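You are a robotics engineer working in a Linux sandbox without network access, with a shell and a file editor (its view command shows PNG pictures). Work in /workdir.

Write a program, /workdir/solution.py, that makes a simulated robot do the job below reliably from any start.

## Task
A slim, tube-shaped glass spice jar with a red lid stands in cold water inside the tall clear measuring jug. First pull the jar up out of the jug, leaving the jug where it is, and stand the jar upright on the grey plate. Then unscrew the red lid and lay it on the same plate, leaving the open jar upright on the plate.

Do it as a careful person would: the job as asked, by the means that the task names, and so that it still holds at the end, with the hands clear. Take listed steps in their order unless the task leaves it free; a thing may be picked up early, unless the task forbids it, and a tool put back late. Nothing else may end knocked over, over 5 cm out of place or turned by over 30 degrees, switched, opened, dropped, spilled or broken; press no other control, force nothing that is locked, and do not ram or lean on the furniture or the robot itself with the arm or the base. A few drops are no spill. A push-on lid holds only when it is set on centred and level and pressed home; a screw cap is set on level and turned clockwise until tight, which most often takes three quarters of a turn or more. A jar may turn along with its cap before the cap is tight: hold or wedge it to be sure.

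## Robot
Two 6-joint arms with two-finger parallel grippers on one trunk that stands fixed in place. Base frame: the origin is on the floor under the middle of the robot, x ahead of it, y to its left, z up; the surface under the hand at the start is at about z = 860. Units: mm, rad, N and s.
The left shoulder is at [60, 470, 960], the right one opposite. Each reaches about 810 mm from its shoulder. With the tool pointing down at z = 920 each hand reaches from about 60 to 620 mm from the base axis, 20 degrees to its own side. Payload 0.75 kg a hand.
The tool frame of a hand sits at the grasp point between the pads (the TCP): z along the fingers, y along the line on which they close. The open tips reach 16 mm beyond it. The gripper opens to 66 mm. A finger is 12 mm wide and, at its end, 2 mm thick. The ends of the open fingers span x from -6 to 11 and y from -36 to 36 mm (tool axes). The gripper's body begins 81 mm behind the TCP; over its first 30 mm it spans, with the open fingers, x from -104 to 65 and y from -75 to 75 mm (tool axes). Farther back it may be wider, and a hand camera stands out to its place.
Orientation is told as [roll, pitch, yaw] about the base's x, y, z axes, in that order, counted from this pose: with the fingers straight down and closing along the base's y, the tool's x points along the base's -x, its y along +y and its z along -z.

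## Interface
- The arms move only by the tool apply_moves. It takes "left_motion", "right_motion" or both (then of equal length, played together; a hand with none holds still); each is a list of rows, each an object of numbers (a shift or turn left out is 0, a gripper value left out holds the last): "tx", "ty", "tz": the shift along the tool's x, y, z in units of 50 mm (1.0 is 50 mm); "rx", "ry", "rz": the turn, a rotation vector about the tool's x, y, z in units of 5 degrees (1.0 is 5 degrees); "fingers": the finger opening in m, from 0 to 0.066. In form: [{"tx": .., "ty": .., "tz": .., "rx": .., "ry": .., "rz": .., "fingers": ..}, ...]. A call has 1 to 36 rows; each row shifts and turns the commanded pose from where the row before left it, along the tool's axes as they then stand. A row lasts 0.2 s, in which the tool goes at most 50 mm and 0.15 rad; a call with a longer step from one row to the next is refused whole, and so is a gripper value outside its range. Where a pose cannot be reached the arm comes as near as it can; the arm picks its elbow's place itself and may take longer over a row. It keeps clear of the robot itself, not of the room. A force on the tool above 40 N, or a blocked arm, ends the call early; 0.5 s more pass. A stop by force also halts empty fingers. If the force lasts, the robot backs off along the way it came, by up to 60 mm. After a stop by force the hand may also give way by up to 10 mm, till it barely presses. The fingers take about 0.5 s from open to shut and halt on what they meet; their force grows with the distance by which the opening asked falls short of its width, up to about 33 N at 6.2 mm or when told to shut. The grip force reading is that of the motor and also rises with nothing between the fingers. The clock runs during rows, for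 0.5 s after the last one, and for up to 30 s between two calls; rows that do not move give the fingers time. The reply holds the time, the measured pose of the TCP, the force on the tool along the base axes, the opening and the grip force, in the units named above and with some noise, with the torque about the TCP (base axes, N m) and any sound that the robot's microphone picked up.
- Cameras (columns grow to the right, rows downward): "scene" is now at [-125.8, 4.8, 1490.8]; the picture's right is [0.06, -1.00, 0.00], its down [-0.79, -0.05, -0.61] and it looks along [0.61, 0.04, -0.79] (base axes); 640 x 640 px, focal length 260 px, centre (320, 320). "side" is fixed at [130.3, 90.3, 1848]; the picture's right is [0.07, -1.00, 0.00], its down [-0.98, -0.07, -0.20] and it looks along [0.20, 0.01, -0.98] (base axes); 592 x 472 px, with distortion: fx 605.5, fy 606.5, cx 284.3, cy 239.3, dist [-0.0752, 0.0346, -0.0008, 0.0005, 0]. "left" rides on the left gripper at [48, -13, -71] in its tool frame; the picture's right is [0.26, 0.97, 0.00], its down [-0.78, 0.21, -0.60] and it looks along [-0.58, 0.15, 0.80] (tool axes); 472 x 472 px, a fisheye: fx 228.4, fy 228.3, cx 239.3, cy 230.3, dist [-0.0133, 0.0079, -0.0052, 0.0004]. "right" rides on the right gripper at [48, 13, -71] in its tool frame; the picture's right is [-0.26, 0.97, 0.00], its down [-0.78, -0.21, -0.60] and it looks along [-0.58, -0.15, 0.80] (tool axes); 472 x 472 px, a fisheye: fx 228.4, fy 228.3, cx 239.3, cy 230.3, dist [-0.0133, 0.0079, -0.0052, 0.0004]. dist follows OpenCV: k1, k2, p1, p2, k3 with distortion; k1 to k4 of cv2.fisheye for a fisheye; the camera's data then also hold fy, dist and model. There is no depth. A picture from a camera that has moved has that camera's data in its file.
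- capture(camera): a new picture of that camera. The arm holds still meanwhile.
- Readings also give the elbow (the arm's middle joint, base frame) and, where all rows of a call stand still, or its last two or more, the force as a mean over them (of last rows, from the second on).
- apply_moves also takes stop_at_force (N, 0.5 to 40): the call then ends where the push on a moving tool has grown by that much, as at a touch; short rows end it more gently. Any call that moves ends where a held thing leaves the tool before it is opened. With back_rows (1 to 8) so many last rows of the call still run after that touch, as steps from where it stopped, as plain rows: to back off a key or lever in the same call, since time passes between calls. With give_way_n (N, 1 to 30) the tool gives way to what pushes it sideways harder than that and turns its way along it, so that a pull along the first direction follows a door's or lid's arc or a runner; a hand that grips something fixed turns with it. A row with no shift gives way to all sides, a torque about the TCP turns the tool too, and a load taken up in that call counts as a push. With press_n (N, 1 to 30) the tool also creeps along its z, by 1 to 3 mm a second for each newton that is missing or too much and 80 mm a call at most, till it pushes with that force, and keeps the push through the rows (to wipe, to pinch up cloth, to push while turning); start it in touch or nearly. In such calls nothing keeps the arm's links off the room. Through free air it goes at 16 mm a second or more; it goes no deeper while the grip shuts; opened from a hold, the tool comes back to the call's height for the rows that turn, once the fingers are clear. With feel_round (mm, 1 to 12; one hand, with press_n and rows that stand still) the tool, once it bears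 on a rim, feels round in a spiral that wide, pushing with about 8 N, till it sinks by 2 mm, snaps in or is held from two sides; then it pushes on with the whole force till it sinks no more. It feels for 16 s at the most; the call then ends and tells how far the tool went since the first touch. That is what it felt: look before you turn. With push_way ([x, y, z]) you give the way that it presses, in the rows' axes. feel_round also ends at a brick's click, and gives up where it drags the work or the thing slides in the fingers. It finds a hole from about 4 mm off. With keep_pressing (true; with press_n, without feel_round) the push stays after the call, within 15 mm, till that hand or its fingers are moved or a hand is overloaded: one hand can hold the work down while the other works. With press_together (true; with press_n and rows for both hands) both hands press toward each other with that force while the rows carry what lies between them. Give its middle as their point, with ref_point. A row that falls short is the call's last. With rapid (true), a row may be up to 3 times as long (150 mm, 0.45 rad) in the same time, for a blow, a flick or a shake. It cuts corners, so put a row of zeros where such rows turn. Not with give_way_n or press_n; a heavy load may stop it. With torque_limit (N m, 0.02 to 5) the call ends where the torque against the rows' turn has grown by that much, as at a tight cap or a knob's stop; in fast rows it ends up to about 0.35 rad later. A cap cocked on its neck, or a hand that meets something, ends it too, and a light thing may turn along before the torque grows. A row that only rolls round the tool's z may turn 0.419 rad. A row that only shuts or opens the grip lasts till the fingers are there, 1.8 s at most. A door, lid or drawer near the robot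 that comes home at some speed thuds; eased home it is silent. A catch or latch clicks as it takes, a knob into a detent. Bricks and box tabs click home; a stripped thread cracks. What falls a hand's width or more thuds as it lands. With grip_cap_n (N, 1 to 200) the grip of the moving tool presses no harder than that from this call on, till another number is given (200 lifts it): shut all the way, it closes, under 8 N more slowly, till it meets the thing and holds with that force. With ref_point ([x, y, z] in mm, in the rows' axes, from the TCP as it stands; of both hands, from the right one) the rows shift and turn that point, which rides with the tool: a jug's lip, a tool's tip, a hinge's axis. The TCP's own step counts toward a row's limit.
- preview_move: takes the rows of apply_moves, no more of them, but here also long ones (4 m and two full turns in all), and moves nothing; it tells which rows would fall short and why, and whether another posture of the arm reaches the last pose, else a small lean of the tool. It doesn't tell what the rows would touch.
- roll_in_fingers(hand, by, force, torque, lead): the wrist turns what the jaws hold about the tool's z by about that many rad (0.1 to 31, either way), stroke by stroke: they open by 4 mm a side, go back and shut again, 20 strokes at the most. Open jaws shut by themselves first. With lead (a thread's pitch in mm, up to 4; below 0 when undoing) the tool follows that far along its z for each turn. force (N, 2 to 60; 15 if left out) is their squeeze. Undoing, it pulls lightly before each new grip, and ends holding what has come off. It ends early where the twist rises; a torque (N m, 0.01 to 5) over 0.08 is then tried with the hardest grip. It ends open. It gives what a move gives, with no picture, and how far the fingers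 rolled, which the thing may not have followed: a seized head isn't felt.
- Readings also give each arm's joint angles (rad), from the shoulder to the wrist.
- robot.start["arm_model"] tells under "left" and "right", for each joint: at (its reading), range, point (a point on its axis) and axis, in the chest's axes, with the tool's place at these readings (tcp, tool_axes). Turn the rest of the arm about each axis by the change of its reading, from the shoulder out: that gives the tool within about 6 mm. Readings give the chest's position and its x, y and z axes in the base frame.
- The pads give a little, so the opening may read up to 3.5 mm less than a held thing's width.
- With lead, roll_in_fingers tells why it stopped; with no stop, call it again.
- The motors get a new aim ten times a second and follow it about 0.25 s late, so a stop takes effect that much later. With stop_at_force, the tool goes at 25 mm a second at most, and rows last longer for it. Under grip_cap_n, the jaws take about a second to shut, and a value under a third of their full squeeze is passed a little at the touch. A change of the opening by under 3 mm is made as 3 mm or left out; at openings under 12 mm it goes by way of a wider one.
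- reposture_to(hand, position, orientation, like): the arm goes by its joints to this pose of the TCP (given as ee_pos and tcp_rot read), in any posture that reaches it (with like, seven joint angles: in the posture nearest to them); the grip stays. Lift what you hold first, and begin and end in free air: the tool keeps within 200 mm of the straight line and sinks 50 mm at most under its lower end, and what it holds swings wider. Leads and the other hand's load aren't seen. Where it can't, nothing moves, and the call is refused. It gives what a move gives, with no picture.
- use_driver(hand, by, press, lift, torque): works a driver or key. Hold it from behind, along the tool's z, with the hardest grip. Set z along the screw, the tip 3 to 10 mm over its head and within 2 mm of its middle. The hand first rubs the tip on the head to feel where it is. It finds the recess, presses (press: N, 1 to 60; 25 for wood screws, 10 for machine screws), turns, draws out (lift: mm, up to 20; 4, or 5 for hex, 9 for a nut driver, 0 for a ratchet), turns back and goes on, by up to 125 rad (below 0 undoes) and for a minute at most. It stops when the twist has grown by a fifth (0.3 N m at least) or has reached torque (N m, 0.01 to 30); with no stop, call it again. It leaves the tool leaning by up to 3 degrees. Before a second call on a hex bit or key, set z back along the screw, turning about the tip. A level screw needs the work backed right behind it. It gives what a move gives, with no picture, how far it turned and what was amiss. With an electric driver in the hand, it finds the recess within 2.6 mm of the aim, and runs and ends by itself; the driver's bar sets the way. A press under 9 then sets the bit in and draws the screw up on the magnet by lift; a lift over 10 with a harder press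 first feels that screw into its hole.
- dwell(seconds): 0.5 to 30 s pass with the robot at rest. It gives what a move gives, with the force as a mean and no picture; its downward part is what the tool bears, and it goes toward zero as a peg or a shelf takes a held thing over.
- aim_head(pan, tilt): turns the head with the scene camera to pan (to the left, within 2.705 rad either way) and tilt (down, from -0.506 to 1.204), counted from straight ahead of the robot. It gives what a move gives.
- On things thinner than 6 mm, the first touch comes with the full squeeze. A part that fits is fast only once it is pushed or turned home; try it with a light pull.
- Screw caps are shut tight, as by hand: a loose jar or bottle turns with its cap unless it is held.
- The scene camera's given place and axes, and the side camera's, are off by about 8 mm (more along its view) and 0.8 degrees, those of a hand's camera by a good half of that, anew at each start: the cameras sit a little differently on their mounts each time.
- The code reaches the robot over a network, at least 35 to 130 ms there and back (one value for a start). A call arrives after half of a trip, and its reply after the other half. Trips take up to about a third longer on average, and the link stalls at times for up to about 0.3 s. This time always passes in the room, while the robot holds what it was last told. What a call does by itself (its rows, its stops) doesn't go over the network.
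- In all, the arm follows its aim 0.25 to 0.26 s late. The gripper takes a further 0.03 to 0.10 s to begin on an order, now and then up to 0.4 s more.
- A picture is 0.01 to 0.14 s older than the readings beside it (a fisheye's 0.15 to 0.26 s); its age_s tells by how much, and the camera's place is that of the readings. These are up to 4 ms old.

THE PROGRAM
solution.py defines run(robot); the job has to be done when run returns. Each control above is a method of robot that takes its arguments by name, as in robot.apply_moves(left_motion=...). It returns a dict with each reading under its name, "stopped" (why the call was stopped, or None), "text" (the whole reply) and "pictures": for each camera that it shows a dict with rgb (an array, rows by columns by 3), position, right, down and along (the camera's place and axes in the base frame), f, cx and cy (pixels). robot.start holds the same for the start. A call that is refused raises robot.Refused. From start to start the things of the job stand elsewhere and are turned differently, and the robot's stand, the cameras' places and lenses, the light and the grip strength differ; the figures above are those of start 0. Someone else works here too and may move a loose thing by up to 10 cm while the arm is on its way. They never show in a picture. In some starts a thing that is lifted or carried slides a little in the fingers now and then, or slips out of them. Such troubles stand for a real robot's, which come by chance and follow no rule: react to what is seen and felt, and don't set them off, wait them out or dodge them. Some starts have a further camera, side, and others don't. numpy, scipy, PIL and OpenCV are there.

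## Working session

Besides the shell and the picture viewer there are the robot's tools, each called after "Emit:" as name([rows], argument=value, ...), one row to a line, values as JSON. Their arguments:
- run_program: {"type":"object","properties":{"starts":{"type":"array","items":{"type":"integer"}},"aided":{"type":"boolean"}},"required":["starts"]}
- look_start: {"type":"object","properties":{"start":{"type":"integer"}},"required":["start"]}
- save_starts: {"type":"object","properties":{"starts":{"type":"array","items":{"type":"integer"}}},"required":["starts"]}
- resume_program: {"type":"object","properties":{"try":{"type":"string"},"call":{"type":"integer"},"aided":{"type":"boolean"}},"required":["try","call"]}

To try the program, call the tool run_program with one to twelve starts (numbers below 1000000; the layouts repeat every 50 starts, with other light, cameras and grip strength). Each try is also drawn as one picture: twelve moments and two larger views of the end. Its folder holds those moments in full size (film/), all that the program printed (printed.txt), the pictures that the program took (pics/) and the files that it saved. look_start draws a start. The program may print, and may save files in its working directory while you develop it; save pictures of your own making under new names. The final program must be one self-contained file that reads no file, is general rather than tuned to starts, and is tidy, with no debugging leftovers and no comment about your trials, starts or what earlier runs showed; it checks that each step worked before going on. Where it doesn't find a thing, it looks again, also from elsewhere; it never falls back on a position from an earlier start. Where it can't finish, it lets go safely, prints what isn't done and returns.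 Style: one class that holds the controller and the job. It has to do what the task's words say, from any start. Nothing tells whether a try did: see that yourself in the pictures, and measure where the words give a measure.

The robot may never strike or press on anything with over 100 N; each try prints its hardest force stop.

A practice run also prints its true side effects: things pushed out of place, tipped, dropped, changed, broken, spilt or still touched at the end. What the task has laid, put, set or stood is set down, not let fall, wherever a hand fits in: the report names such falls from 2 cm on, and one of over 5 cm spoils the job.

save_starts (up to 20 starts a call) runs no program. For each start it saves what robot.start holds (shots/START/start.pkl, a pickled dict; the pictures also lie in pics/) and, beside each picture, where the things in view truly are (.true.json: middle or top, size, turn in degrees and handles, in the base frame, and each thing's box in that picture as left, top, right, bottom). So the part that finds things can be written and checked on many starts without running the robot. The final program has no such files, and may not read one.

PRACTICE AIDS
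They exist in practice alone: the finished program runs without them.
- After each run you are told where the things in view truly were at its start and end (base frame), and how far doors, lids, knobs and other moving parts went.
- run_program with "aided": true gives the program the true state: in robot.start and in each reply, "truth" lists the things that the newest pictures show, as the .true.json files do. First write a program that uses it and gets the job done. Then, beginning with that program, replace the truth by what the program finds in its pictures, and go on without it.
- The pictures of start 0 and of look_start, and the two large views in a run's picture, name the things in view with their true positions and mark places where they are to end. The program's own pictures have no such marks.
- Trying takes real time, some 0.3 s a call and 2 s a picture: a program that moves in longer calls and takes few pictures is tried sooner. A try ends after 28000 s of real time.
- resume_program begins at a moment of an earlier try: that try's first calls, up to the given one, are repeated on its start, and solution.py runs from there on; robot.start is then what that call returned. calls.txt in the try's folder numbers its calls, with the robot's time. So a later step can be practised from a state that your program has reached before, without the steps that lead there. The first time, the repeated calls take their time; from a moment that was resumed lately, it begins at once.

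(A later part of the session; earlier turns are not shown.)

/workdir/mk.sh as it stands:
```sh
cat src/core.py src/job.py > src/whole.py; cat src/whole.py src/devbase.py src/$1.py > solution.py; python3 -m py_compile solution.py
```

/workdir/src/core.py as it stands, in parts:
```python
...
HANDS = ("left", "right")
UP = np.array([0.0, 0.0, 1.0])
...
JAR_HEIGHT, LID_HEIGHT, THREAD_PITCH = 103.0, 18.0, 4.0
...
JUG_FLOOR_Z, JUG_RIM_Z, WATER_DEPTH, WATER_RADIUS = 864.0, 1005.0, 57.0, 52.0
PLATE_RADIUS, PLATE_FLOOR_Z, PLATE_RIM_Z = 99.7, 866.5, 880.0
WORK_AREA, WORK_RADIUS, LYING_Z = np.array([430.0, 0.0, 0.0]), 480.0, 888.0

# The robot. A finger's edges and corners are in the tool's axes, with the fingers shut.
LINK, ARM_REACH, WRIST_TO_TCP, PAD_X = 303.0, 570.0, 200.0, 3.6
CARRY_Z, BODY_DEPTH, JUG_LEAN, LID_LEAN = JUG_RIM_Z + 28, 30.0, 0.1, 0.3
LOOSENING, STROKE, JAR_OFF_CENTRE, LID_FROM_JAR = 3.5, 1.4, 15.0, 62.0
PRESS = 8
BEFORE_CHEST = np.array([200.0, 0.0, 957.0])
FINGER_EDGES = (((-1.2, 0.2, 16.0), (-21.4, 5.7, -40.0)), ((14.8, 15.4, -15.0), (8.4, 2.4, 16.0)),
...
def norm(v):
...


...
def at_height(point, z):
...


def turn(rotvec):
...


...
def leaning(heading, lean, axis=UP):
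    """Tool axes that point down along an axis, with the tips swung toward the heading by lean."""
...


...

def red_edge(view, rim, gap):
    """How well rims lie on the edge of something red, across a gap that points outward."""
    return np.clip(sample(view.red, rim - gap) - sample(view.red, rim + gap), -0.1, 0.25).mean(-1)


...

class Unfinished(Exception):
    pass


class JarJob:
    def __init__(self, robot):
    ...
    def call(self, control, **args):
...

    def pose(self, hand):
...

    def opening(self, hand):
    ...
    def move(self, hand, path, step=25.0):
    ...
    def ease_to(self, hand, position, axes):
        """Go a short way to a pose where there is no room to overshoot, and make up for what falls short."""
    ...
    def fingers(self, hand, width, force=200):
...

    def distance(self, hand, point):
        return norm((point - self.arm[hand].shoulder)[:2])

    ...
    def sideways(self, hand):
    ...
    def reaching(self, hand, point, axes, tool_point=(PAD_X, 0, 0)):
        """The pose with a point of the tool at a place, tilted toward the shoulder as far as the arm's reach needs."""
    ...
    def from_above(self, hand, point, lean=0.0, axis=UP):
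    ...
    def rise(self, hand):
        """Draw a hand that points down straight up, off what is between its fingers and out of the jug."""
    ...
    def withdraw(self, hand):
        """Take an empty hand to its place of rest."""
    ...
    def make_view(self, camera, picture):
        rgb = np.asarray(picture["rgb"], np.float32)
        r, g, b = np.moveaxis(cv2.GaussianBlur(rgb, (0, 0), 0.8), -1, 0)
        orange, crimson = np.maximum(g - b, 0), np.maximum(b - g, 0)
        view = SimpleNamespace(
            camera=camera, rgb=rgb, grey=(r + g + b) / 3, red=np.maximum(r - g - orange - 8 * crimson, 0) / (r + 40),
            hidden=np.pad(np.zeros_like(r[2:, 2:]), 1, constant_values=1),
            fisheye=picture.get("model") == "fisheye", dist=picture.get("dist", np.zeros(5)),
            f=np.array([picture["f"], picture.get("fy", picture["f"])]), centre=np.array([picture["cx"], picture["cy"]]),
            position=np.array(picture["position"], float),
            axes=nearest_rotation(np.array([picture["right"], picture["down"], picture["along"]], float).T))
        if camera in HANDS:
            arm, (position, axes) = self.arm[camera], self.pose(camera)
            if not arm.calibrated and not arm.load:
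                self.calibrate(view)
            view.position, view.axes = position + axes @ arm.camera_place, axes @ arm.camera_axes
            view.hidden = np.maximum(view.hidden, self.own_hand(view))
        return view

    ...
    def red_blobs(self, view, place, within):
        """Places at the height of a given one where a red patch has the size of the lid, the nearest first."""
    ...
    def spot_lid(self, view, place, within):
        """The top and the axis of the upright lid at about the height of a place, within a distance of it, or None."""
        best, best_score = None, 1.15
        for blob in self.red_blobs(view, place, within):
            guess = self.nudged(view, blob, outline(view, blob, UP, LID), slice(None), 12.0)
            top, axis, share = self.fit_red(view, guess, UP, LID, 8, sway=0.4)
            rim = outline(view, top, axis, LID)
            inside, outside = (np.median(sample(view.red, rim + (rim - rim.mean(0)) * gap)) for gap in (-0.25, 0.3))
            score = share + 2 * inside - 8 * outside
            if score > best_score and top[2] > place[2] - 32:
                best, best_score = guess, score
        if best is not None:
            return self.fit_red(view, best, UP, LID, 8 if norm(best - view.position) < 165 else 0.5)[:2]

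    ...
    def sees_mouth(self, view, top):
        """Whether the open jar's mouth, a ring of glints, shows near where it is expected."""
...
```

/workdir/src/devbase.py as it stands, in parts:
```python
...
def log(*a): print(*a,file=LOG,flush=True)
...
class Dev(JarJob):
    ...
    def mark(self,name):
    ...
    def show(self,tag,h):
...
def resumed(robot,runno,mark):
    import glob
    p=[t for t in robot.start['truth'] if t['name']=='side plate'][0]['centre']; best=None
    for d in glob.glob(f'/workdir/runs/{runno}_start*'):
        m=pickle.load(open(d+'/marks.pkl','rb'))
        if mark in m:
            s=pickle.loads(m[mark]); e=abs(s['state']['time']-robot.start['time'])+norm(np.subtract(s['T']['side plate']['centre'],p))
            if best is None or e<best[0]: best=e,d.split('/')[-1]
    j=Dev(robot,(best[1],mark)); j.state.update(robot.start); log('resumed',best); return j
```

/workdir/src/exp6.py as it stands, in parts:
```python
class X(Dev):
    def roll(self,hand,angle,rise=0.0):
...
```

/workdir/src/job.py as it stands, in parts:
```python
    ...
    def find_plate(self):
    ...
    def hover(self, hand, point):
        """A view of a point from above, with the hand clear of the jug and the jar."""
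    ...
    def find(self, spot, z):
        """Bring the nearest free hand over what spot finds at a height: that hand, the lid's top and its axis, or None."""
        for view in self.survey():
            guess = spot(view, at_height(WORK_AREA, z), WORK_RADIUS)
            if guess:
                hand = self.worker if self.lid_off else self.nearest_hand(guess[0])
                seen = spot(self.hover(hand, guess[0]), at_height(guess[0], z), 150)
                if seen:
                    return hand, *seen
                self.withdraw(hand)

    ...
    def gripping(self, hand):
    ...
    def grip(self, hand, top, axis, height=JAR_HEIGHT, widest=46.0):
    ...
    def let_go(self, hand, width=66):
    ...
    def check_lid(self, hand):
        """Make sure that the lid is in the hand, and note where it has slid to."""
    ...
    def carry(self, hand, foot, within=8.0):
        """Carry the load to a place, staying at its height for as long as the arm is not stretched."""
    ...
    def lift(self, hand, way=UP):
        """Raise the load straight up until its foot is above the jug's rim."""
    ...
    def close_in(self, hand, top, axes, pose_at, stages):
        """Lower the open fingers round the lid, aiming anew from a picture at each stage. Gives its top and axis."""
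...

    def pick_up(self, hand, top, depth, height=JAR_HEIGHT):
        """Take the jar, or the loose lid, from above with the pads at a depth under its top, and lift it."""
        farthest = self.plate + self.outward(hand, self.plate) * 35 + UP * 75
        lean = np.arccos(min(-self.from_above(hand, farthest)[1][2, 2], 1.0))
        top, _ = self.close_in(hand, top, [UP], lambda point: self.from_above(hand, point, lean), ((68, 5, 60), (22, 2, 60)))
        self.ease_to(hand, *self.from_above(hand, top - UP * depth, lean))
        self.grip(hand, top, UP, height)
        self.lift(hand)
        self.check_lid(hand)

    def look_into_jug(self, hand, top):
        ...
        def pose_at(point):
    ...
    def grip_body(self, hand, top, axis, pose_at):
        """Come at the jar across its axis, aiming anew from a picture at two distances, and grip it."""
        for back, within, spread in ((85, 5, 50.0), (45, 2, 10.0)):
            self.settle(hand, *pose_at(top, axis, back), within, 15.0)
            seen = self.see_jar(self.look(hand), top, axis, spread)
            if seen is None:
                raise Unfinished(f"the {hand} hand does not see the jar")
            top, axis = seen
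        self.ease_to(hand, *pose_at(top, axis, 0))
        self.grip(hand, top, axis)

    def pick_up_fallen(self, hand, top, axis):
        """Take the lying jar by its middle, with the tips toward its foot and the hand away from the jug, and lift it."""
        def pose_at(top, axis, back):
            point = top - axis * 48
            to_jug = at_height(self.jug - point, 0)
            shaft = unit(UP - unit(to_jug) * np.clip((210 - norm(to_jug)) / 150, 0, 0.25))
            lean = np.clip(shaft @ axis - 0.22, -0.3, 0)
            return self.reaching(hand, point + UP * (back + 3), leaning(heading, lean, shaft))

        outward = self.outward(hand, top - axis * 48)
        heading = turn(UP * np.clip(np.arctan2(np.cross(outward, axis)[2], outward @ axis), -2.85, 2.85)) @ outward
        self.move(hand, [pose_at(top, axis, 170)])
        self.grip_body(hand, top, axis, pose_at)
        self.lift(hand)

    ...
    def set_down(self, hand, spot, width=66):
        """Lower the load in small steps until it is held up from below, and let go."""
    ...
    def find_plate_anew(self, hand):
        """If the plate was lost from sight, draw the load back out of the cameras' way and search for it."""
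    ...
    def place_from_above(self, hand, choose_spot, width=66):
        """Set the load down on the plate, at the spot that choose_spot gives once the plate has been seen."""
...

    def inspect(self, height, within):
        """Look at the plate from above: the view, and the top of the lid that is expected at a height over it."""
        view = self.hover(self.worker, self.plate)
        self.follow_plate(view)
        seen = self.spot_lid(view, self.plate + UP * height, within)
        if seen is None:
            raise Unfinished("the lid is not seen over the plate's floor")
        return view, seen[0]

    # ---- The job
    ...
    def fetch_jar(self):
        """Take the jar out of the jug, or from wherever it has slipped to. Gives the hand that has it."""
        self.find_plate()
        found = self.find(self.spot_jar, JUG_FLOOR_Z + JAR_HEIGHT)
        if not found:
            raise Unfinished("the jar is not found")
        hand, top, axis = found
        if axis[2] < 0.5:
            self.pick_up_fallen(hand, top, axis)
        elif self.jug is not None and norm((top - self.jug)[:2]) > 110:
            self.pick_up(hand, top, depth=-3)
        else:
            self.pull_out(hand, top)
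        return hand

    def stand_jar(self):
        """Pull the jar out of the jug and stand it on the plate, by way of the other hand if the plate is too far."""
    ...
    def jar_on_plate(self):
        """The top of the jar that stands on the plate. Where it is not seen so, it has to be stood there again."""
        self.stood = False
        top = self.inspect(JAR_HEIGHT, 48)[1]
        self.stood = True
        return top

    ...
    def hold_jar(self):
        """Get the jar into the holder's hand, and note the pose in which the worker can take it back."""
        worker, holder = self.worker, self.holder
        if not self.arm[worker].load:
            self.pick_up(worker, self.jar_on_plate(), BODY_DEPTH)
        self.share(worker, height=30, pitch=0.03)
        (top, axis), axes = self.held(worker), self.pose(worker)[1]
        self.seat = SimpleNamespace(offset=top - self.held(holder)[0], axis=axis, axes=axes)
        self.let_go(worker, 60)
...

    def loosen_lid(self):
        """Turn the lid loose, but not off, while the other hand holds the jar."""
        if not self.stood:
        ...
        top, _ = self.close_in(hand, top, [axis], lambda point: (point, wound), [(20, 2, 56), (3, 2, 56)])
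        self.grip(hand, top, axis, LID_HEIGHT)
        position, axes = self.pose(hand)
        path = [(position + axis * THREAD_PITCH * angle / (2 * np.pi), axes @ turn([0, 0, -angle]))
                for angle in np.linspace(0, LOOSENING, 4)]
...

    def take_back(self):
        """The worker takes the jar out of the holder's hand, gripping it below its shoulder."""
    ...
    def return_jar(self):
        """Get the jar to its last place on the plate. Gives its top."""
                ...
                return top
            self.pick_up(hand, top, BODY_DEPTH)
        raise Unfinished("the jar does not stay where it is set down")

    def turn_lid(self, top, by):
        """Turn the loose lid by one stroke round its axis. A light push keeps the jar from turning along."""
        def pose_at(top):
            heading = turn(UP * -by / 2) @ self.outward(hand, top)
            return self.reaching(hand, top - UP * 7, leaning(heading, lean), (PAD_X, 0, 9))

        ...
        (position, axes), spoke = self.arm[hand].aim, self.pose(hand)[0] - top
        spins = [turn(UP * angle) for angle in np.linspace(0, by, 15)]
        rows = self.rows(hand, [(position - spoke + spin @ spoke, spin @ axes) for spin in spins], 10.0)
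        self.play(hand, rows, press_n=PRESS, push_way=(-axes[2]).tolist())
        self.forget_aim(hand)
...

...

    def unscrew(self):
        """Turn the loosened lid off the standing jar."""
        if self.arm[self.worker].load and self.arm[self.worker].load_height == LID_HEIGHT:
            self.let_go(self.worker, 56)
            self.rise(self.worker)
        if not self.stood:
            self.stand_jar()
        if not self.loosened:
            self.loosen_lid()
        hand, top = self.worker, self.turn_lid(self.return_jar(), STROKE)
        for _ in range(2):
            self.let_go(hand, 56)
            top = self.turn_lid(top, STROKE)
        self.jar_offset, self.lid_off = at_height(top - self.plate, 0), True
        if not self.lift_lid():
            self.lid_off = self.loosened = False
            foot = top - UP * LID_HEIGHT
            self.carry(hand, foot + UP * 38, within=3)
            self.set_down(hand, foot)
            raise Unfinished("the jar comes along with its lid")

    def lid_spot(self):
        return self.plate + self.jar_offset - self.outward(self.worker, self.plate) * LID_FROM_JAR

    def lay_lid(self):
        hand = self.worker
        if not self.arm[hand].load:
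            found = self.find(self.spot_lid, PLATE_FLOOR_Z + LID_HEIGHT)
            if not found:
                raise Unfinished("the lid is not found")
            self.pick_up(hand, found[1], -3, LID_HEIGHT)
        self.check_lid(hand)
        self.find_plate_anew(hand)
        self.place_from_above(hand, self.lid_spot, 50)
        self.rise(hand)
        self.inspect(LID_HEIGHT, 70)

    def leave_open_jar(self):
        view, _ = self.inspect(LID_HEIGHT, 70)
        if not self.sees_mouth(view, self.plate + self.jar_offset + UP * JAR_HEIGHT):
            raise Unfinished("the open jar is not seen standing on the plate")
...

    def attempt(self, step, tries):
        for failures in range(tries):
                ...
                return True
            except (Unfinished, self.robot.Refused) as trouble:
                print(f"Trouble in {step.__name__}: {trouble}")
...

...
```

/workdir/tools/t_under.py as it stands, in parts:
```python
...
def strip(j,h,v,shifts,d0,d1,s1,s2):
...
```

View /workdir/out/m.png

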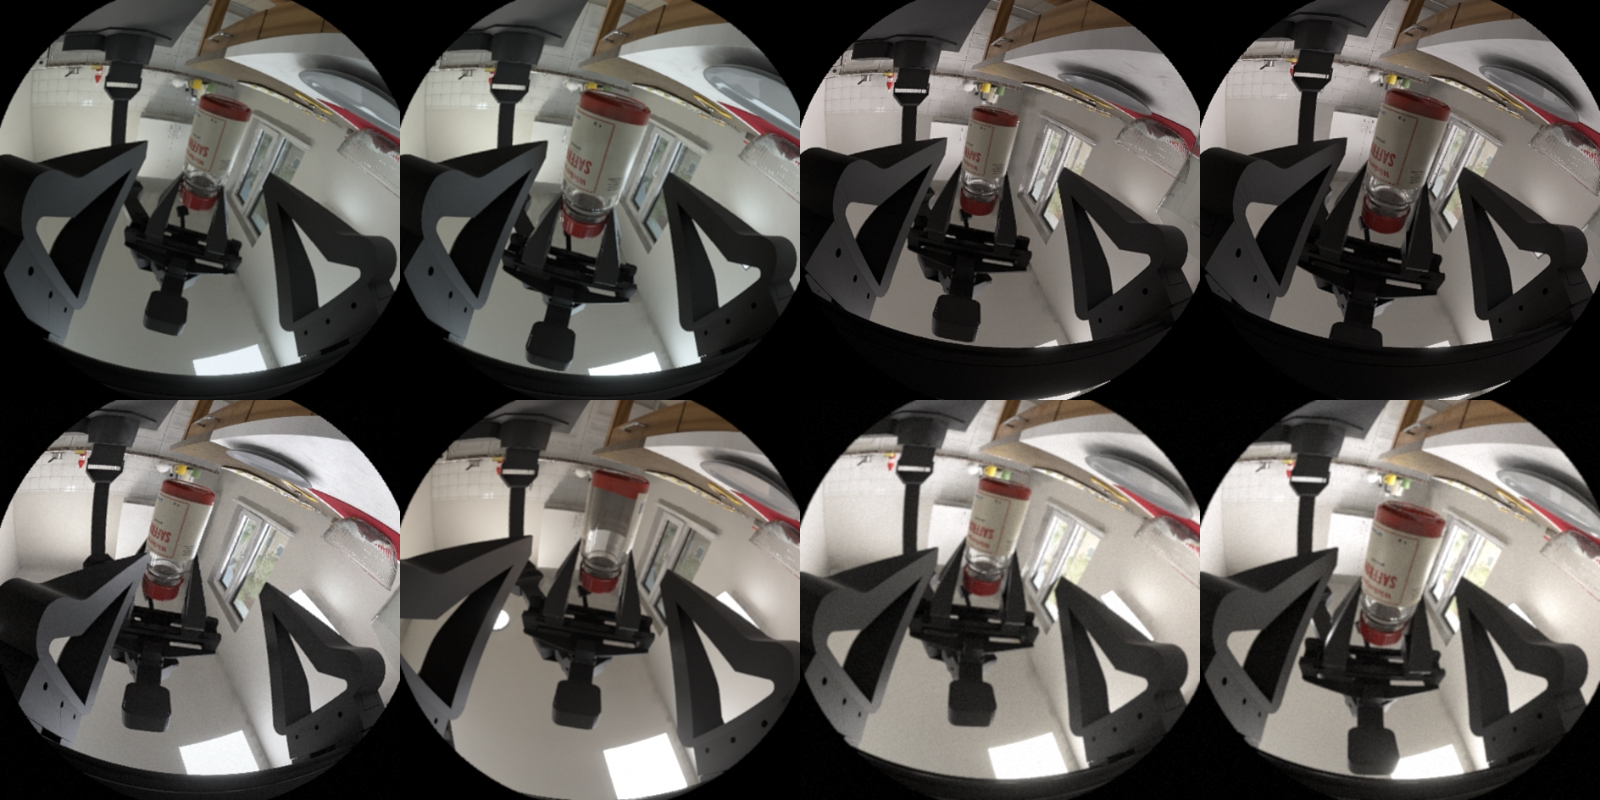

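```bash
cd /workdir && python3 - <<'E'
import re
s=open('src/core.py').read()
s=s.replace('''def red_edge(view, rim, gap):''','''def white_balanced(rgb):
    """The picture without its colour cast, as judged from its bright and nearly grey pixels."""
    pixels = rgb.reshape(-1, 3)[::7]
    least, most = pixels.min(1), pixels.max(1)
    pixels = pixels[(least > 90) & (most < 250) & (least > 0.7 * most)]
    if len(pixels) < 500:
        return rgb
    pixels = pixels[pixels[:, 1] >= np.median(pixels[:, 1])]
    return rgb * WHITE / np.median(pixels / pixels[:, 1:2], 0)


def red_edge(view, rim, gap):''')
s=s.replace('''        rgb = np.asarray(picture["rgb"], np.float32)
''','''        rgb = white_balanced(np.asarray(picture["rgb"], np.float32))
''')
s=s.replace('''WORK_AREA, WORK_RADIUS, LYING_Z = np.array([430.0, 0.0, 0.0]), 480.0, 888.0
''','''WORK_AREA, WORK_RADIUS, LYING_Z = np.array([430.0, 0.0, 0.0]), 480.0, 888.0
WHITE = np.float32([1.015, 1.0, 0.98])
''')
s=s.replace('''LOOSENING, STROKE, JAR_OFF_CENTRE, LID_FROM_JAR = 3.5, 1.4, 15.0, 62.0
PRESS = 8
''','''LOOSENING, STROKE, STROKE_PUSH_N, JAR_OFF_CENTRE, LID_FROM_JAR = 3.5, 1.4, 8, 15.0, 62.0
''')
s=s.replace('''class Unfinished(Exception):
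    pass


''','')
s=s.replace('Unfinished','RuntimeError')
open('src/core.py','w').write(s)
s=open('src/job.py').read()
s=s.replace('press_n=PRESS','press_n=STROKE_PUSH_N').replace('except (Unfinished, self.robot.Refused)','except (RuntimeError, ValueError, self.robot.Refused)').replace('Unfinished','RuntimeError')
open('src/job.py','w').write(s)
E
grep -l Unfinished src/*.py tools/*.py | grep -v _v | head -20; sh mk.sh full; cat src/exp19.py; ls src
```

```text
src/core_old.py
src/exp10.py
src/exp11.py
src/exp13.py
src/exp14.py
src/exp15.py
src/exp16.py
src/exp3.py
src/exp9.py
src/job_old.py
src/whole.py
def run(robot):
    j=resumed(robot,'047','unscrew')
    for s in (j.unscrew,j.lay_lid,j.leave_open_jar):
        if not j.attempt(s,2): return
    j.mark('end')
core.py
core_old.py
core_v10.py
core_v2.py
core_v3.py
core_v4.py
core_v5.py
core_v6.py
core_v7.py
core_v8.py
core_v9.py
devbase.py
exp1.py
exp10.py
exp11.py
exp12.py
exp13.py
exp14.py
exp15.py
exp16.py
exp17.py
exp18.py
exp19.py
exp2.py
exp20.py
exp3.py
exp4.py
exp5.py
exp6.py
exp7.py
exp8.py
exp9.py
full.py
job.py
job_old.py
job_v10.py
job_v3.py
job_v4.py
job_v5.py
job_v6.py
job_v7.py
job_v8.py
job_v9.py
plate.py
whole.py
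```

Emit:
run_program(starts=[110405,120012,120113,120214,120315,120416,120518,120619,120720,120822,120923,121028], aided=true)

```text
start 110405: the program ran to its end; ended at 326 s after 213 calls; force stops 0; side effects: none; picture: runs/055_start110405/film.png
truly, at the start (base frame, mm): saffron jar middle [408.0, 100.0, 914.0], turned -90.0 degrees; side plate middle [427.0, -252.0, 870.0], turned 147.0 degrees; lid middle [408.0, 100.0, 958.0], turned -90.0 degrees; measuring jug middle [423.0, 100.0, 932.0], turned 0.0 degrees; utensil drawer middle [513.0, 60.0, 742.0], slid to 0.0 (shut 0.0, open 340.0)
truly, at the end (base frame, mm): saffron jar middle [447.0, -243.0, 916.0], turned -150.0 degrees; side plate middle [427.0, -251.0, 870.0], turned 147.0 degrees; lid middle [388.0, -277.0, 875.0], turned -156.0 degrees; measuring jug middle [423.0, 100.0, 932.0], turned 0.0 degrees; pestle middle [598.0, 400.0, 879.0], turned -82.0 degrees
truly, parts that move: utensil drawer slides from 0 (shut) to 340 (open) mm: 0 at the start, 0 to 0 on the way, 0 at the end; linen drawer slides from 0 (shut) to 340 (open) mm: 0 at the start, 0 to 0 on the way, 0 at the end
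Done: the open jar and its lid are on the plate.

start 120012: the program ran to its end; ended at 426 s after 279 calls; force stops 0; side effects: none; picture: runs/055_start120012/film.png
truly, at the start (base frame, mm): saffron jar middle [432.0, 100.0, 914.0], turned -90.0 degrees; side plate middle [476.0, -135.0, 870.0], turned 145.0 degrees; lid middle [432.0, 100.0, 958.0], turned -90.0 degrees; measuring jug middle [447.0, 100.0, 932.0], turned 0.0 degrees
truly, at the end (base frame, mm): saffron jar middle [493.0, -138.0, 916.0], turned -22.0 degrees; side plate middle [476.0, -135.0, 870.0], turned 145.0 degrees; lid middle [438.0, -171.0, 875.0], turned -40.0 degrees; measuring jug middle [447.0, 100.0, 932.0], turned 0.0 degrees; pestle middle [622.0, 400.0, 879.0], turned -82.0 degrees
truly, parts that move: utensil drawer slides from 0 (shut) to 340 (open) mm: 0 at the start, 0 to 0 on the way, 0 at the end
Trouble in stand_jar: stopped in row 5 (left hand): the held thing left the tool; the commanded pose is now the measured one
Done: the open jar and its lid are on the plate.

start 120113: the program ran to its end; ended at 335 s after 214 calls; force stops 0; side effects: none; picture: runs/055_start120113/film.png
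truly, at the start (base frame, mm): saffron jar middle [461.0, 150.0, 914.0], turned -90.0 degrees; side plate middle [457.0, -247.0, 870.0], turned 143.0 degrees; lid middle [461.0, 150.0, 958.0], turned -90.0 degrees; measuring jug middle [476.0, 150.0, 932.0], turned 0.0 degrees
truly, at the end (base frame, mm): saffron jar middle [473.0, -236.0, 916.0], turned 180.0 degrees; side plate middle [457.0, -250.0, 870.0], turned 145.0 degrees; lid middle [415.0, -266.0, 875.0], turned -161.0 degrees; measuring jug middle [476.0, 150.0, 932.0], turned 0.0 degrees
truly, parts that move: utensil drawer slides from 0 (shut) to 340 (open) mm: 0 at the start, 0 to 0 on the way, 0 at the end; linen drawer slides from 0 (shut) to 340 (open) mm: 0 at the start, 0 to 0 on the way, 0 at the end
Done: the open jar and its lid are on the plate.

start 120214: the program ran to its end; ended at 344 s after 217 calls; force stops 0; side effects: none; picture: runs/055_start120214/film.png
truly, at the start (base frame, mm): saffron jar middle [490.0, 260.0, 914.0], turned -90.0 degrees; side plate middle [460.0, -139.0, 870.0], turned 96.0 degrees; lid middle [490.0, 260.0, 958.0], turned -90.0 degrees; measuring jug middle [505.0, 260.0, 932.0], turned 0.0 degrees
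truly, at the end (base frame, mm): saffron jar middle [475.0, -127.0, 916.0], turned -160.0 degrees; side plate middle [460.0, -139.0, 870.0], turned 97.0 degrees; measuring jug middle [505.0, 260.0, 932.0], turned 0.0 degrees; lid middle [435.0, -169.0, 875.0], turned -165.0 degrees
truly, parts that move: utensil drawer slides from 0 (shut) to 340 (open) mm: 0 at the start, 0 to 0 on the way, 0 at the end; linen drawer slides from 0 (shut) to 340 (open) mm: 0 at the start, 0 to 0 on the way, 0 at the end
Done: the open jar and its lid are on the plate.

start 120315: the program ran to its end; ended at 361 s after 229 calls; force stops 0; side effects: none; picture: runs/055_start120315/film.png
truly, at the start (base frame, mm): saffron jar middle [438.0, 100.0, 914.0], turned -90.0 degrees; side plate middle [461.0, -244.0, 870.0], turned -3.0 degrees; lid middle [438.0, 100.0, 958.0], turned -90.0 degrees; measuring jug middle [453.0, 100.0, 932.0], turned 0.0 degrees
truly, at the end (base frame, mm): saffron jar middle [473.0, -236.0, 916.0], turned -172.0 degrees; side plate middle [459.0, -243.0, 870.0], turned -4.0 degrees; lid middle [429.0, -278.0, 875.0], turned -163.0 degrees; measuring jug middle [453.0, 100.0, 932.0], turned 0.0 degrees; pestle middle [628.0, 400.0, 879.0], turned -82.0 degrees
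truly, parts that move: utensil drawer slides from 0 (shut) to 340 (open) mm: 0 at the start, 0 to 0 on the way, 0 at the end; linen drawer slides from 0 (shut) to 340 (open) mm: 0 at the start, 0 to 0 on the way, 0 at the end
Done: the open jar and its lid are on the plate.

start 120416: the program ran to its end; ended at 347 s after 222 calls; force stops 0; side effects: none; picture: runs/055_start120416/film.png
truly, at the start (base frame, mm): saffron jar middle [390.0, 134.0, 914.0], turned -90.0 degrees; side plate middle [373.0, -119.0, 870.0], turned 8.0 degrees; lid middle [390.0, 134.0, 958.0], turned -90.0 degrees; measuring jug middle [405.0, 134.0, 932.0], turned 0.0 degrees; dish of chopped pistachios middle [600.0, 300.0, 875.0], turned -90.0 degrees; utensil drawer middle [463.0, 160.0, 742.0], slid to 0.0 (shut 0.0, open 340.0); pestle middle [580.0, 434.0, 879.0], turned -82.0 degrees; pinch bowl middle [663.0, 89.0, 881.0], turned -90.0 degrees; ramekin of semolina middle [720.0, 310.0, 883.0], turned -90.0 degrees; fluted ramekin middle [737.0, 120.0, 879.0], turned -90.0 degrees
truly, at the end (base frame, mm): saffron jar middle [390.0, -109.0, 916.0], turned -137.0 degrees; side plate middle [372.0, -120.0, 870.0], turned 8.0 degrees; measuring jug middle [405.0, 134.0, 932.0], turned 0.0 degrees; lid middle [345.0, -146.0, 875.0], turned -134.0 degrees; pestle middle [580.0, 434.0, 879.0], turned -82.0 degrees; dish of chopped pistachios middle [600.0, 300.0, 875.0], turned -90.0 degrees
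truly, parts that move: utensil drawer slides from 0 (shut) to 340 (open) mm: 0 at the start, 0 to 0 on the way, 0 at the end; linen drawer slides from 0 (shut) to 340 (open) mm: 0 at the start, 0 to 0 on the way, 0 at the end
Done: the open jar and its lid are on the plate.

start 120518: the program ran to its end; ended at 311 s after 210 calls; force stops 0; side effects: none; picture: runs/055_start120518/film.png
truly, at the start (base frame, mm): saffron jar middle [390.0, 142.0, 914.0], turned -90.0 degrees; side plate middle [384.0, -233.0, 870.0], turned -167.0 degrees; lid middle [390.0, 142.0, 958.0], turned -90.0 degrees; measuring jug middle [405.0, 142.0, 932.0], turned 0.0 degrees; dish of chopped pistachios middle [600.0, 200.0, 875.0], turned -90.0 degrees; utensil drawer middle [463.0, 60.0, 742.0], slid to 0.0 (shut 0.0, open 340.0); pinch bowl middle [663.0, -11.0, 881.0], turned -90.0 degrees; pestle middle [580.0, 442.0, 879.0], turned -82.0 degrees
truly, at the end (base frame, mm): saffron jar middle [389.0, -234.0, 916.0], turned -166.0 degrees; side plate middle [382.0, -238.0, 870.0], turned -168.0 degrees; lid middle [340.0, -270.0, 877.0], turned -148.0 degrees; measuring jug middle [405.0, 142.0, 932.0], turned 0.0 degrees; pestle middle [580.0, 442.0, 879.0], turned -82.0 degrees; dish of chopped pistachios middle [600.0, 200.0, 875.0], turned -90.0 degrees
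truly, parts that move: utensil drawer slides from 0 (shut) to 340 (open) mm: 0 at the start, 0 to 0 on the way, 0 at the end; linen drawer slides from 0 (shut) to 340 (open) mm: 0 at the start, 0 to 0 on the way, 0 at the end
Done: the open jar and its lid are on the plate.

start 120619: the program ran to its end; ended at 317 s after 214 calls; force stops 0; side effects: none; picture: runs/055_start120619/film.png
truly, at the start (base frame, mm): saffron jar middle [408.0, 150.0, 914.0], turned -90.0 degrees; side plate middle [380.0, -232.0, 870.0], turned -89.0 degrees; lid middle [408.0, 150.0, 958.0], turned -90.0 degrees; measuring jug middle [423.0, 150.0, 932.0], turned 0.0 degrees; dish of chopped pistachios middle [650.0, 250.0, 875.0], turned -90.0 degrees; pestle middle [598.0, 450.0, 879.0], turned -82.0 degrees; utensil drawer middle [513.0, 110.0, 742.0], slid to 0.0 (shut 0.0, open 340.0)
truly, at the end (base frame, mm): saffron jar middle [383.0, -228.0, 916.0], turned -175.0 degrees; side plate middle [377.0, -235.0, 870.0], turned -91.0 degrees; lid middle [342.0, -273.0, 875.0], turned -162.0 degrees; measuring jug middle [423.0, 150.0, 932.0], turned 0.0 degrees; pestle middle [598.0, 450.0, 879.0], turned -82.0 degrees
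truly, parts that move: utensil drawer slides from 0 (shut) to 340 (open) mm: 0 at the start, 0 to 0 on the way, 0 at the end; linen drawer slides from 0 (shut) to 340 (open) mm: 0 at the start, 0 to 0 on the way, 0 at the end
Done: the open jar and its lid are on the plate.

start 120720: the program ran to its end; ended at 337 s after 215 calls; force stops 0; side effects: none; picture: runs/055_start120720/film.png
truly, at the start (base frame, mm): saffron jar middle [395.0, 200.0, 914.0], turned -90.0 degrees; side plate middle [405.0, -124.0, 870.0], turned 56.0 degrees; lid middle [395.0, 200.0, 958.0], turned -90.0 degrees; measuring jug middle [410.0, 200.0, 932.0], turned 0.0 degrees; utensil drawer middle [513.0, 160.0, 742.0], slid to 0.0 (shut 0.0, open 340.0)
truly, at the end (base frame, mm): saffron jar middle [424.0, -109.0, 916.0], turned -146.0 degrees; side plate middle [405.0, -124.0, 870.0], turned 56.0 degrees; measuring jug middle [410.0, 200.0, 932.0], turned 0.0 degrees; lid middle [383.0, -153.0, 875.0], turned -149.0 degrees; pestle middle [585.0, 500.0, 879.0], turned -82.0 degrees
truly, parts that move: utensil drawer slides from 0 (shut) to 340 (open) mm: 0 at the start, 0 to 0 on the way, 0 at the end; linen drawer slides from 0 (shut) to 340 (open) mm: 0 at the start, 0 to 0 on the way, 0 at the end
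Done: the open jar and its lid are on the plate.

start 120822: the program ran to its end; ended at 346 s after 218 calls; force stops 0; side effects: none; picture: runs/055_start120822/film.png
truly, at the start (base frame, mm): saffron jar middle [410.0, 150.0, 914.0], turned -90.0 degrees; side plate middle [401.0, -50.0, 870.0], turned -74.0 degrees; lid middle [410.0, 150.0, 958.0], turned -90.0 degrees; measuring jug middle [425.0, 150.0, 932.0], turned 0.0 degrees; dish of chopped pistachios middle [650.0, 250.0, 875.0], turned -90.0 degrees; utensil drawer middle [513.0, 110.0, 742.0], slid to 0.0 (shut 0.0, open 340.0)
truly, at the end (base frame, mm): saffron jar middle [413.0, -41.0, 916.0], turned -155.0 degrees; side plate middle [401.0, -50.0, 870.0], turned -74.0 degrees; measuring jug middle [425.0, 150.0, 932.0], turned 0.0 degrees; lid middle [367.0, -82.0, 875.0], turned -137.0 degrees; pestle middle [600.0, 450.0, 879.0], turned -82.0 degrees
truly, parts that move: utensil drawer slides from 0 (shut) to 340 (open) mm: 0 at the start, 0 to 0 on the way, 0 at the end
Done: the open jar and its lid are on the plate.

start 120923: the program ran to its end; ended at 348 s after 232 calls; force stops 0; side effects: none; picture: runs/055_start120923/film.png
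truly, at the start (base frame, mm): saffron jar middle [440.0, 65.0, 914.0], turned -90.0 degrees; side plate middle [387.0, -154.0, 870.0], turned -170.0 degrees; lid middle [440.0, 65.0, 958.0], turned -90.0 degrees; measuring jug middle [455.0, 65.0, 932.0], turned 0.0 degrees; utensil drawer middle [513.0, 60.0, 742.0], slid to 0.0 (shut 0.0, open 340.0); dish of chopped pistachios middle [650.0, 200.0, 875.0], turned -90.0 degrees
truly, at the end (base frame, mm): saffron jar middle [405.0, -145.0, 916.0], turned -138.0 degrees; side plate middle [388.0, -157.0, 870.0], turned -168.0 degrees; lid middle [359.0, -180.0, 875.0], turned -141.0 degrees; measuring jug middle [455.0, 65.0, 932.0], turned 0.0 degrees; pestle middle [630.0, 365.0, 879.0], turned -82.0 degrees
truly, parts that move: utensil drawer slides from 0 (shut) to 340 (open) mm: 0 at the start, 0 to 0 on the way, 0 at the end
Trouble in loosen_lid: stopped in row 11 (right hand): the held thing left the tool; the commanded pose is now the measured one
Done: the open jar and its lid are on the plate.

start 121028: the program ran to its end; ended at 292 s after 193 calls; force stops 0; side effects: none; picture: runs/055_start121028/film.png
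truly, at the start (base frame, mm): saffron jar middle [440.0, 255.0, 914.0], turned -90.0 degrees; side plate middle [404.0, 40.0, 870.0], turned -11.0 degrees; lid middle [440.0, 255.0, 958.0], turned -90.0 degrees; measuring jug middle [455.0, 255.0, 932.0], turned 0.0 degrees; dish of chopped pistachios middle [650.0, 300.0, 875.0], turned -90.0 degrees; pestle middle [630.0, 555.0, 879.0], turned -82.0 degrees; utensil drawer middle [513.0, 160.0, 742.0], slid to 0.0 (shut 0.0, open 340.0)
truly, at the end (base frame, mm): saffron jar middle [409.0, 26.0, 916.0], turned -76.0 degrees; side plate middle [403.0, 40.0, 870.0], turned -10.0 degrees; measuring jug middle [455.0, 255.0, 932.0], turned 0.0 degrees; lid middle [371.0, 69.0, 875.0], turned -75.0 degrees
truly, parts that move: utensil drawer slides from 0 (shut) to 340 (open) mm: 0 at the start, 0 to 0 on the way, 0 at the end
Done: the open jar and its lid are on the plate.
```

```bash
cd /workdir && cp src/core.py src/core_v11.py && cp src/job.py src/job_v11.py && python3 - <<'E'
s=open('src/core.py').read()
def rep(a,b):
    global s
    assert s.count(a)==1,(s.count(a),a)
    s=s.replace(a,b)
rep('''    def distance(self, hand, point):''','''    def heading_along(self, hand, point, way):
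        """The heading of a hand at a point that is as near to a given way as the wrist can roll."""
        outward = self.outward(hand, point)
        return turn(UP * np.clip(np.arctan2(np.cross(outward, way)[2], outward @ way), -2.85, 2.85)) @ outward

    def distance(self, hand, point):''')
rep('''        for blob in self.red_blobs(view, place, within):
            guess = self.nudged''','''        for blob in self.red_blobs(view, place, within):
            if self.lid_off and norm(blob - self.jar_foot() - UP * LID_HEIGHT) < 28:
                continue  # the red spice in the open jar
            guess = self.nudged''')
open('src/core.py','w').write(s)
s=open('src/job.py').read()
rep('''    def pick_up(self, hand, top, depth, height=JAR_HEIGHT):
        """Take the jar, or the loose lid, from above with the pads at a depth under its top, and lift it."""
        farthest = self.plate + self.outward(hand, self.plate) * 35 + UP * 75
        lean = np.arccos(min(-self.from_above(hand, farthest)[1][2, 2], 1.0))
        top, _ = self.close_in(hand, top, [UP], lambda point: self.from_above(hand, point, lean), ((68, 5, 60), (22, 2, 60)))
        self.ease_to(hand, *self.from_above(hand, top - UP * depth, lean))
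        self.grip(hand, top, UP, height)
        self.lift(hand)
        self.check_lid(hand)
''','''    def pick_up(self, hand, top, depth, height, pose_at):
        """Take the jar, or the loose lid, from above with the pads at a depth under its top, and lift it."""
        top, _ = self.close_in(hand, top, [UP], pose_at, ((68, 5, 60), (22, 2, 60)))
        self.ease_to(hand, *pose_at(top - UP * depth))
        self.grip(hand, top, UP, height)
        self.lift(hand)
        self.check_lid(hand)

    def pick_up_jar(self, hand, top, depth=BODY_DEPTH):
        """Take the standing jar, with the hand leaning as it has to when it sets the jar down on the plate."""
        farthest = self.plate + self.outward(hand, self.plate) * 35 + UP * 75
        lean = np.arccos(min(-self.from_above(hand, farthest)[1][2, 2], 1.0))
        self.pick_up(hand, top, depth, JAR_HEIGHT, lambda point: self.from_above(hand, point, lean))
''')
rep('''        outward = self.outward(hand, top - axis * 48)
        heading = turn(UP * np.clip(np.arctan2(np.cross(outward, axis)[2], outward @ axis), -2.85, 2.85)) @ outward
''','''        heading = self.heading_along(hand, top - axis * 48, axis)
''')
rep('self.pick_up(hand, top, depth=-3)','self.pick_up_jar(hand, top, depth=-3)')
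rep('self.pick_up(worker, self.jar_on_plate(), BODY_DEPTH)','self.pick_up_jar(worker, self.jar_on_plate())')
rep('self.pick_up(hand, top, BODY_DEPTH)','self.pick_up_jar(hand, top)')
rep('''        self.grip(hand, top, axis, LID_HEIGHT)
        position, axes = self.pose(hand)
        path''','''        self.grip(hand, top, axis)
        position, axes = self.pose(hand)
        path''')
a=s.index('    def unscrew(self):'); b=s.index('    def attempt(self')
s=s[:a]+'''    def unscrew(self):
        """Turn the loosened lid off the standing jar."""
        if not self.lid_off:
            if not self.stood:
                self.stand_jar()
            if not self.loosened:
                self.loosen_lid()
            top = self.turn_lid(self.return_jar())
            for _ in range(2):
                self.let_go(self.worker, 56)
                top = self.turn_lid(top)
            self.jar_offset, self.lid_off = at_height(top - self.plate, 0), True
        if self.arm[self.worker].load and not self.lift_lid():
            neck = self.jar_foot() + UP * (JAR_HEIGHT - LID_HEIGHT)
            self.carry(self.worker, neck + UP * 38, within=3)
            self.set_down(self.worker, neck)
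            self.lid_off = self.loosened = False
            raise RuntimeError("the jar comes along with its lid")

    def jar_foot(self):
        return self.plate + self.jar_offset

    def lid_spot(self):
        return self.jar_foot() - self.outward(self.worker, self.plate) * LID_FROM_JAR

    def fetch_lid(self):
        """Take up the lid that has slipped: off the jar's neck, or from where it lies, leaning away from the jar."""
        hand, view = self.worker, self.view_plate()
        if self.spot_lid(view, self.jar_foot() + UP * JAR_HEIGHT, 25):
            self.lid_off = False
            return self.unscrew()
        seen = self.spot_lid(view, self.plate + UP * LID_HEIGHT, 120)
        if not seen:
            self.withdraw(hand)
            seen = self.find(self.spot_lid, PLATE_FLOOR_Z + LID_HEIGHT)
        if not seen:
            raise RuntimeError("the lid is not found")
        top = seen[0]
        obstacle = min(self.jar_foot() - top, self.jug - top, key=norm)
        axes = leaning(self.heading_along(hand, top, obstacle), LID_LEAN)
        if norm(obstacle) > 170:
            axes = leaning(self.outward(hand, top), 0)
        elif self.reaching(hand, top, axes)[1][:, 2] @ obstacle < 0:
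            raise RuntimeError("there is no room for the hand over the lid")
        self.move(hand, [self.reaching(hand, at_height(top, JUG_RIM_Z + 60), axes)])
        self.pick_up(hand, top, -3, LID_HEIGHT, lambda point: self.reaching(hand, point, axes))

    def lay_lid(self):
        if not self.arm[self.worker].load:
            self.fetch_lid()
        hand = self.worker
        self.check_lid(hand)
        self.find_plate_anew(hand)
        self.place_from_above(hand, self.lid_spot, 50)
        self.rise(hand)
        self.lid_over_plate(self.view_plate(), LID_HEIGHT, 70)

    def leave_open_jar(self):
        if not self.sees_mouth(self.view_plate(), self.jar_foot() + UP * JAR_HEIGHT):
            raise RuntimeError("the open jar is not seen standing on the plate")
        self.withdraw(self.worker)

    def clear_hands(self):
        """Find out what each hand still holds, let go of a lid that is on its jar, and take empty hands out of the way."""
        self.call("dwell", seconds=1.0)
        for hand in sorted(HANDS, key=self.sideways):
            arm = self.arm[hand]
            if not self.gripping(hand) or arm.load_height == LID_HEIGHT and not self.lid_off:
                arm.load = None
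            if not arm.load:
                if self.state[hand + "_gripper_force"] > 2:
                    self.fingers(hand, np.clip(self.opening(hand) + 8, 46, 66))
                self.withdraw(hand)
                self.fingers(hand, 66)

    def put_down(self):
        """Set down whatever is still held: on the plate, or back into the jug if the plate was never reached."""
        if self.seat and self.arm[self.holder].load:
            self.let_go(self.worker)
            self.take_back()
        for hand in HANDS:
            if self.arm[hand].load:
                spot = self.lid_spot() if self.lid_off else self.plate
                if not self.sideways(hand):
                    spot = spot if self.worker else self.jug
                    self.lift(hand)
                    self.carry(hand, at_height(spot, CARRY_Z))
                self.carry(hand, spot + UP * 38, within=3)
                self.set_down(hand, spot, 53)
                self.withdraw(hand)

'''+s[b:]
rep('''    def inspect(self, height, within):
        """Look at the plate from above: the view, and the top of the lid that is expected at a height over it."""
        view = self.hover(self.worker, self.plate)
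        self.follow_plate(view)
        seen = self.spot_lid(view, self.plate + UP * height, within)
        if seen is None:
            raise RuntimeError("the lid is not seen over the plate's floor")
        return view, seen[0]
''','''    def view_plate(self):
        """A view of the plate from the worker's hand above it."""
        if self.plate_lost:
            self.find_plate()
        view = self.hover(self.worker, self.plate)
        self.follow_plate(view)
        return view

    def lid_over_plate(self, height, within):
        """The top of the lid that is expected at a height over the plate's floor, within a distance of its middle."""
        view = self.view_plate()
        seen = self.spot_lid(view, self.plate + UP * height, within)
        if seen is None:
            raise RuntimeError("the lid is not seen over the plate's floor")
        return seen[0]
''')
rep('self.lid_over_plate(self.view_plate(), LID_HEIGHT, 70)','self.lid_over_plate(LID_HEIGHT, 70)')
rep('self.inspect(JAR_HEIGHT, 48)[1]','self.lid_over_plate(JAR_HEIGHT, 48)')
rep('''    def turn_lid(self, top, by):''','''    def turn_lid(self, top):''')
rep('turn(UP * -by / 2)','turn(UP * -STROKE / 2)')
rep('np.linspace(0, by, 15)','np.linspace(0, STROKE, 15)')
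rep('''        """Bring the nearest free hand over what spot finds at a height: that hand, the lid's top and its axis, or None."""''','''        """Bring the nearest free hand over what spot finds at a height: the lid's top, its axis and that hand, or None."""''')
rep('return hand, *seen','return *seen, hand')
rep('hand, top, axis = found','top, axis, hand = found')
open('src/job.py','w').write(s)
E
cat > src/exp21.py <<'E'
class Drop(Dev):
    mode=None
    def drop(self):
        self.mode=None; log('== DROP'); self.show('drop',self.worker); self.fingers(self.worker,50); self.call('dwell',seconds=1.0)
        raise RuntimeError('test: lid dropped')
    def lift_lid(self):
        h=self.worker
        if self.mode in('neck','neck2'):
            p,R=self.pose(h)
            for z in range(25,86,5):
                self.move(h,[self.reaching(h,p+UP*z,R,np.zeros(3))],4.0)
                if self.pose(h)[0][2]>p[2]+(12 if self.mode=='neck' else 28): break
            self.drop()
        r=super().lift_lid()
        if self.mode=='aside': self.drop()
        return r
    def follow_plate(self,v):
        super().follow_plate(v)
        if self.mode=='lookout' and self.lid_off: self.drop()
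    def turn_lid(self,top):
        global STROKE
        STROKE=0.25 if self.mode=='along' and self.failures==0 else 1.4
        return super().turn_lid(top)
def run(robot):
    j=resumed(robot,'055','unscrew'); j.__class__=Drop; j.mode=open('/workdir/out/mode.txt').read().strip()
    for s in (j.unscrew,j.lay_lid,j.leave_open_jar):
        if not j.attempt(s,4): return
    j.mark('end')
E
sh mk.sh exp21; echo along > out/mode.txt; grep -H "MARK unscrew" runs/055_*/log.txt
```

```text
runs/055_start110405/log.txt:== MARK unscrew call 112 t 173.9
runs/055_start120012/log.txt:== MARK unscrew call 141 t 227.8
runs/055_start120113/log.txt:== MARK unscrew call 111 t 183.8
runs/055_start120214/log.txt:== MARK unscrew call 114 t 184.7
runs/055_start120315/log.txt:== MARK unscrew call 122 t 195.8
runs/055_start120416/log.txt:== MARK unscrew call 117 t 185.0
runs/055_start120518/log.txt:== MARK unscrew call 108 t 166.6
runs/055_start120619/log.txt:== MARK unscrew call 112 t 172.2
runs/055_start120720/log.txt:== MARK unscrew call 113 t 181.2
runs/055_start120822/log.txt:== MARK unscrew call 116 t 185.0
runs/055_start120923/log.txt:== MARK unscrew call 133 t 203.9
runs/055_start121028/log.txt:== MARK unscrew call 90 t 137.1
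```

```bash
cd /workdir && python3 - <<'E'
s=open('src/devbase.py').read()
s=s.replace("j=Dev(robot,(best[1],mark));","j=Dev(robot,(best[1],mark)); j.dirname=best[1];")
open('src/devbase.py','w').write(s)
s=open('src/exp21.py').read()
s=s.replace("j.mode=open('/workdir/out/mode.txt').read().strip()","j.mode=eval(open('/workdir/out/mode.txt').read())[int(j.dirname[-2:])]")
open('src/exp21.py','w').write(s)
E
sh mk.sh exp21; echo "{5:'along',28:'along',13:'neck',14:'neck2',16:'aside',18:'aside',19:'lookout',20:'lookout',22:'neck2'}" > out/mode.txt
```

```text
(no output)
```

Emit:
resume_program(try="055_start110405", call=112, aided=true)

```text
start 110405: the program ran to its end; ended at 520 s after 227 calls; force stops 0; side effects: none; picture: runs/056_start110405/film.png
truly, at the start (base frame, mm): saffron jar middle [408.0, 100.0, 914.0], turned -90.0 degrees; side plate middle [427.0, -252.0, 870.0], turned 147.0 degrees; lid middle [408.0, 100.0, 958.0], turned -90.0 degrees; measuring jug middle [423.0, 100.0, 932.0], turned 0.0 degrees; utensil drawer middle [513.0, 60.0, 742.0], slid to 0.0 (shut 0.0, open 340.0)
truly, at the end (base frame, mm): saffron jar middle [449.0, -240.0, 916.0], turned -163.0 degrees; side plate middle [428.0, -252.0, 870.0], turned 148.0 degrees; lid middle [392.0, -272.0, 875.0], turned 83.0 degrees; measuring jug middle [423.0, 100.0, 932.0], turned 0.0 degrees; pestle middle [598.0, 400.0, 879.0], turned -82.0 degrees
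truly, parts that move: utensil drawer slides from 0 (shut) to 340 (open) mm: 0 at the start, 0 to 0 on the way, 0 at the end; linen drawer slides from 0 (shut) to 340 (open) mm: 0 at the start, 0 to 0 on the way, 0 at the end
Trouble in unscrew: the jar comes along with its lid
```

Emit:
resume_program(try="055_start121028", call=90, aided=true)

```text
start 121028: the program ran to its end; ended at 515 s after 243 calls; force stops 0; side effects: none; picture: runs/057_start121028/film.png
truly, at the start (base frame, mm): saffron jar middle [440.0, 255.0, 914.0], turned -90.0 degrees; side plate middle [404.0, 40.0, 870.0], turned -11.0 degrees; lid middle [440.0, 255.0, 958.0], turned -90.0 degrees; measuring jug middle [455.0, 255.0, 932.0], turned 0.0 degrees; dish of chopped pistachios middle [650.0, 300.0, 875.0], turned -90.0 degrees; pestle middle [630.0, 555.0, 879.0], turned -82.0 degrees; utensil drawer middle [513.0, 160.0, 742.0], slid to 0.0 (shut 0.0, open 340.0)
truly, at the end (base frame, mm): saffron jar middle [403.0, 31.0, 916.0], turned -92.0 degrees; side plate middle [402.0, 41.0, 870.0], turned -7.0 degrees; measuring jug middle [455.0, 255.0, 932.0], turned 0.0 degrees; lid middle [360.0, 71.0, 875.0], turned 165.0 degrees
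truly, parts that move: utensil drawer slides from 0 (shut) to 340 (open) mm: 0 at the start, 0 to 0 on the way, 0 at the end
Trouble in unscrew: the jar comes along with its lid
```

Emit:
resume_program(try="055_start120113", call=111, aided=true)

```text
start 120113: the program ran to its end; ended at 514 s after 209 calls; force stops 0; side effects: saffron jar is still touched; picture: runs/058_start120113/film.png
truly, at the start (base frame, mm): saffron jar middle [461.0, 150.0, 914.0], turned -90.0 degrees; side plate middle [457.0, -247.0, 870.0], turned 143.0 degrees; lid middle [461.0, 150.0, 958.0], turned -90.0 degrees; measuring jug middle [476.0, 150.0, 932.0], turned 0.0 degrees
truly, at the end (base frame, mm): saffron jar middle [196.0, -48.0, 995.0], turned 145.0 degrees; side plate middle [457.0, -247.0, 870.0], turned 143.0 degrees; lid middle [196.0, -44.0, 1043.0], turned -150.0 degrees; measuring jug middle [476.0, 150.0, 932.0], turned 0.0 degrees
truly, parts that move: utensil drawer slides from 0 (shut) to 340 (open) mm: 0 at the start, 0 to 0 on the way, 0 at the end; linen drawer slides from 0 (shut) to 340 (open) mm: 0 at the start, 0 to 0 on the way, 0 at the end
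Trouble in unscrew: test: lid dropped
Trouble in lay_lid: the jar comes along with its lid
Trouble in lay_lid: stopped in row 24 (right hand): the held thing left the tool; the commanded pose is now the measured one
Trouble in lay_lid: the lid is not found
Trouble in lay_lid: the lid is not found
```

Emit:
resume_program(try="055_start120214", call=114, aided=true)

```text
start 120214: the program ran to its end; ended at 563 s after 227 calls; force stops 0; side effects: saffron jar is still touched; picture: runs/059_start120214/film.png
truly, at the start (base frame, mm): saffron jar middle [490.0, 260.0, 914.0], turned -90.0 degrees; side plate middle [460.0, -139.0, 870.0], turned 96.0 degrees; lid middle [490.0, 260.0, 958.0], turned -90.0 degrees; measuring jug middle [505.0, 260.0, 932.0], turned 0.0 degrees
truly, at the end (base frame, mm): saffron jar middle [184.0, -53.0, 995.0], turned 156.0 degrees; side plate middle [460.0, -139.0, 870.0], turned 97.0 degrees; lid middle [182.0, -51.0, 1042.0], turned 169.0 degrees; measuring jug middle [505.0, 260.0, 932.0], turned 0.0 degrees
truly, parts that move: utensil drawer slides from 0 (shut) to 340 (open) mm: 0 at the start, 0 to 0 on the way, 0 at the end; linen drawer slides from 0 (shut) to 340 (open) mm: 0 at the start, 0 to 0 on the way, 0 at the end
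Trouble in unscrew: test: lid dropped
Trouble in lay_lid: the jar comes along with its lid
Trouble in lay_lid: stopped in row 30 (right hand): the held thing left the tool; the commanded pose is now the measured one
Trouble in lay_lid: the lid is not found
Trouble in lay_lid: the lid is not found
```

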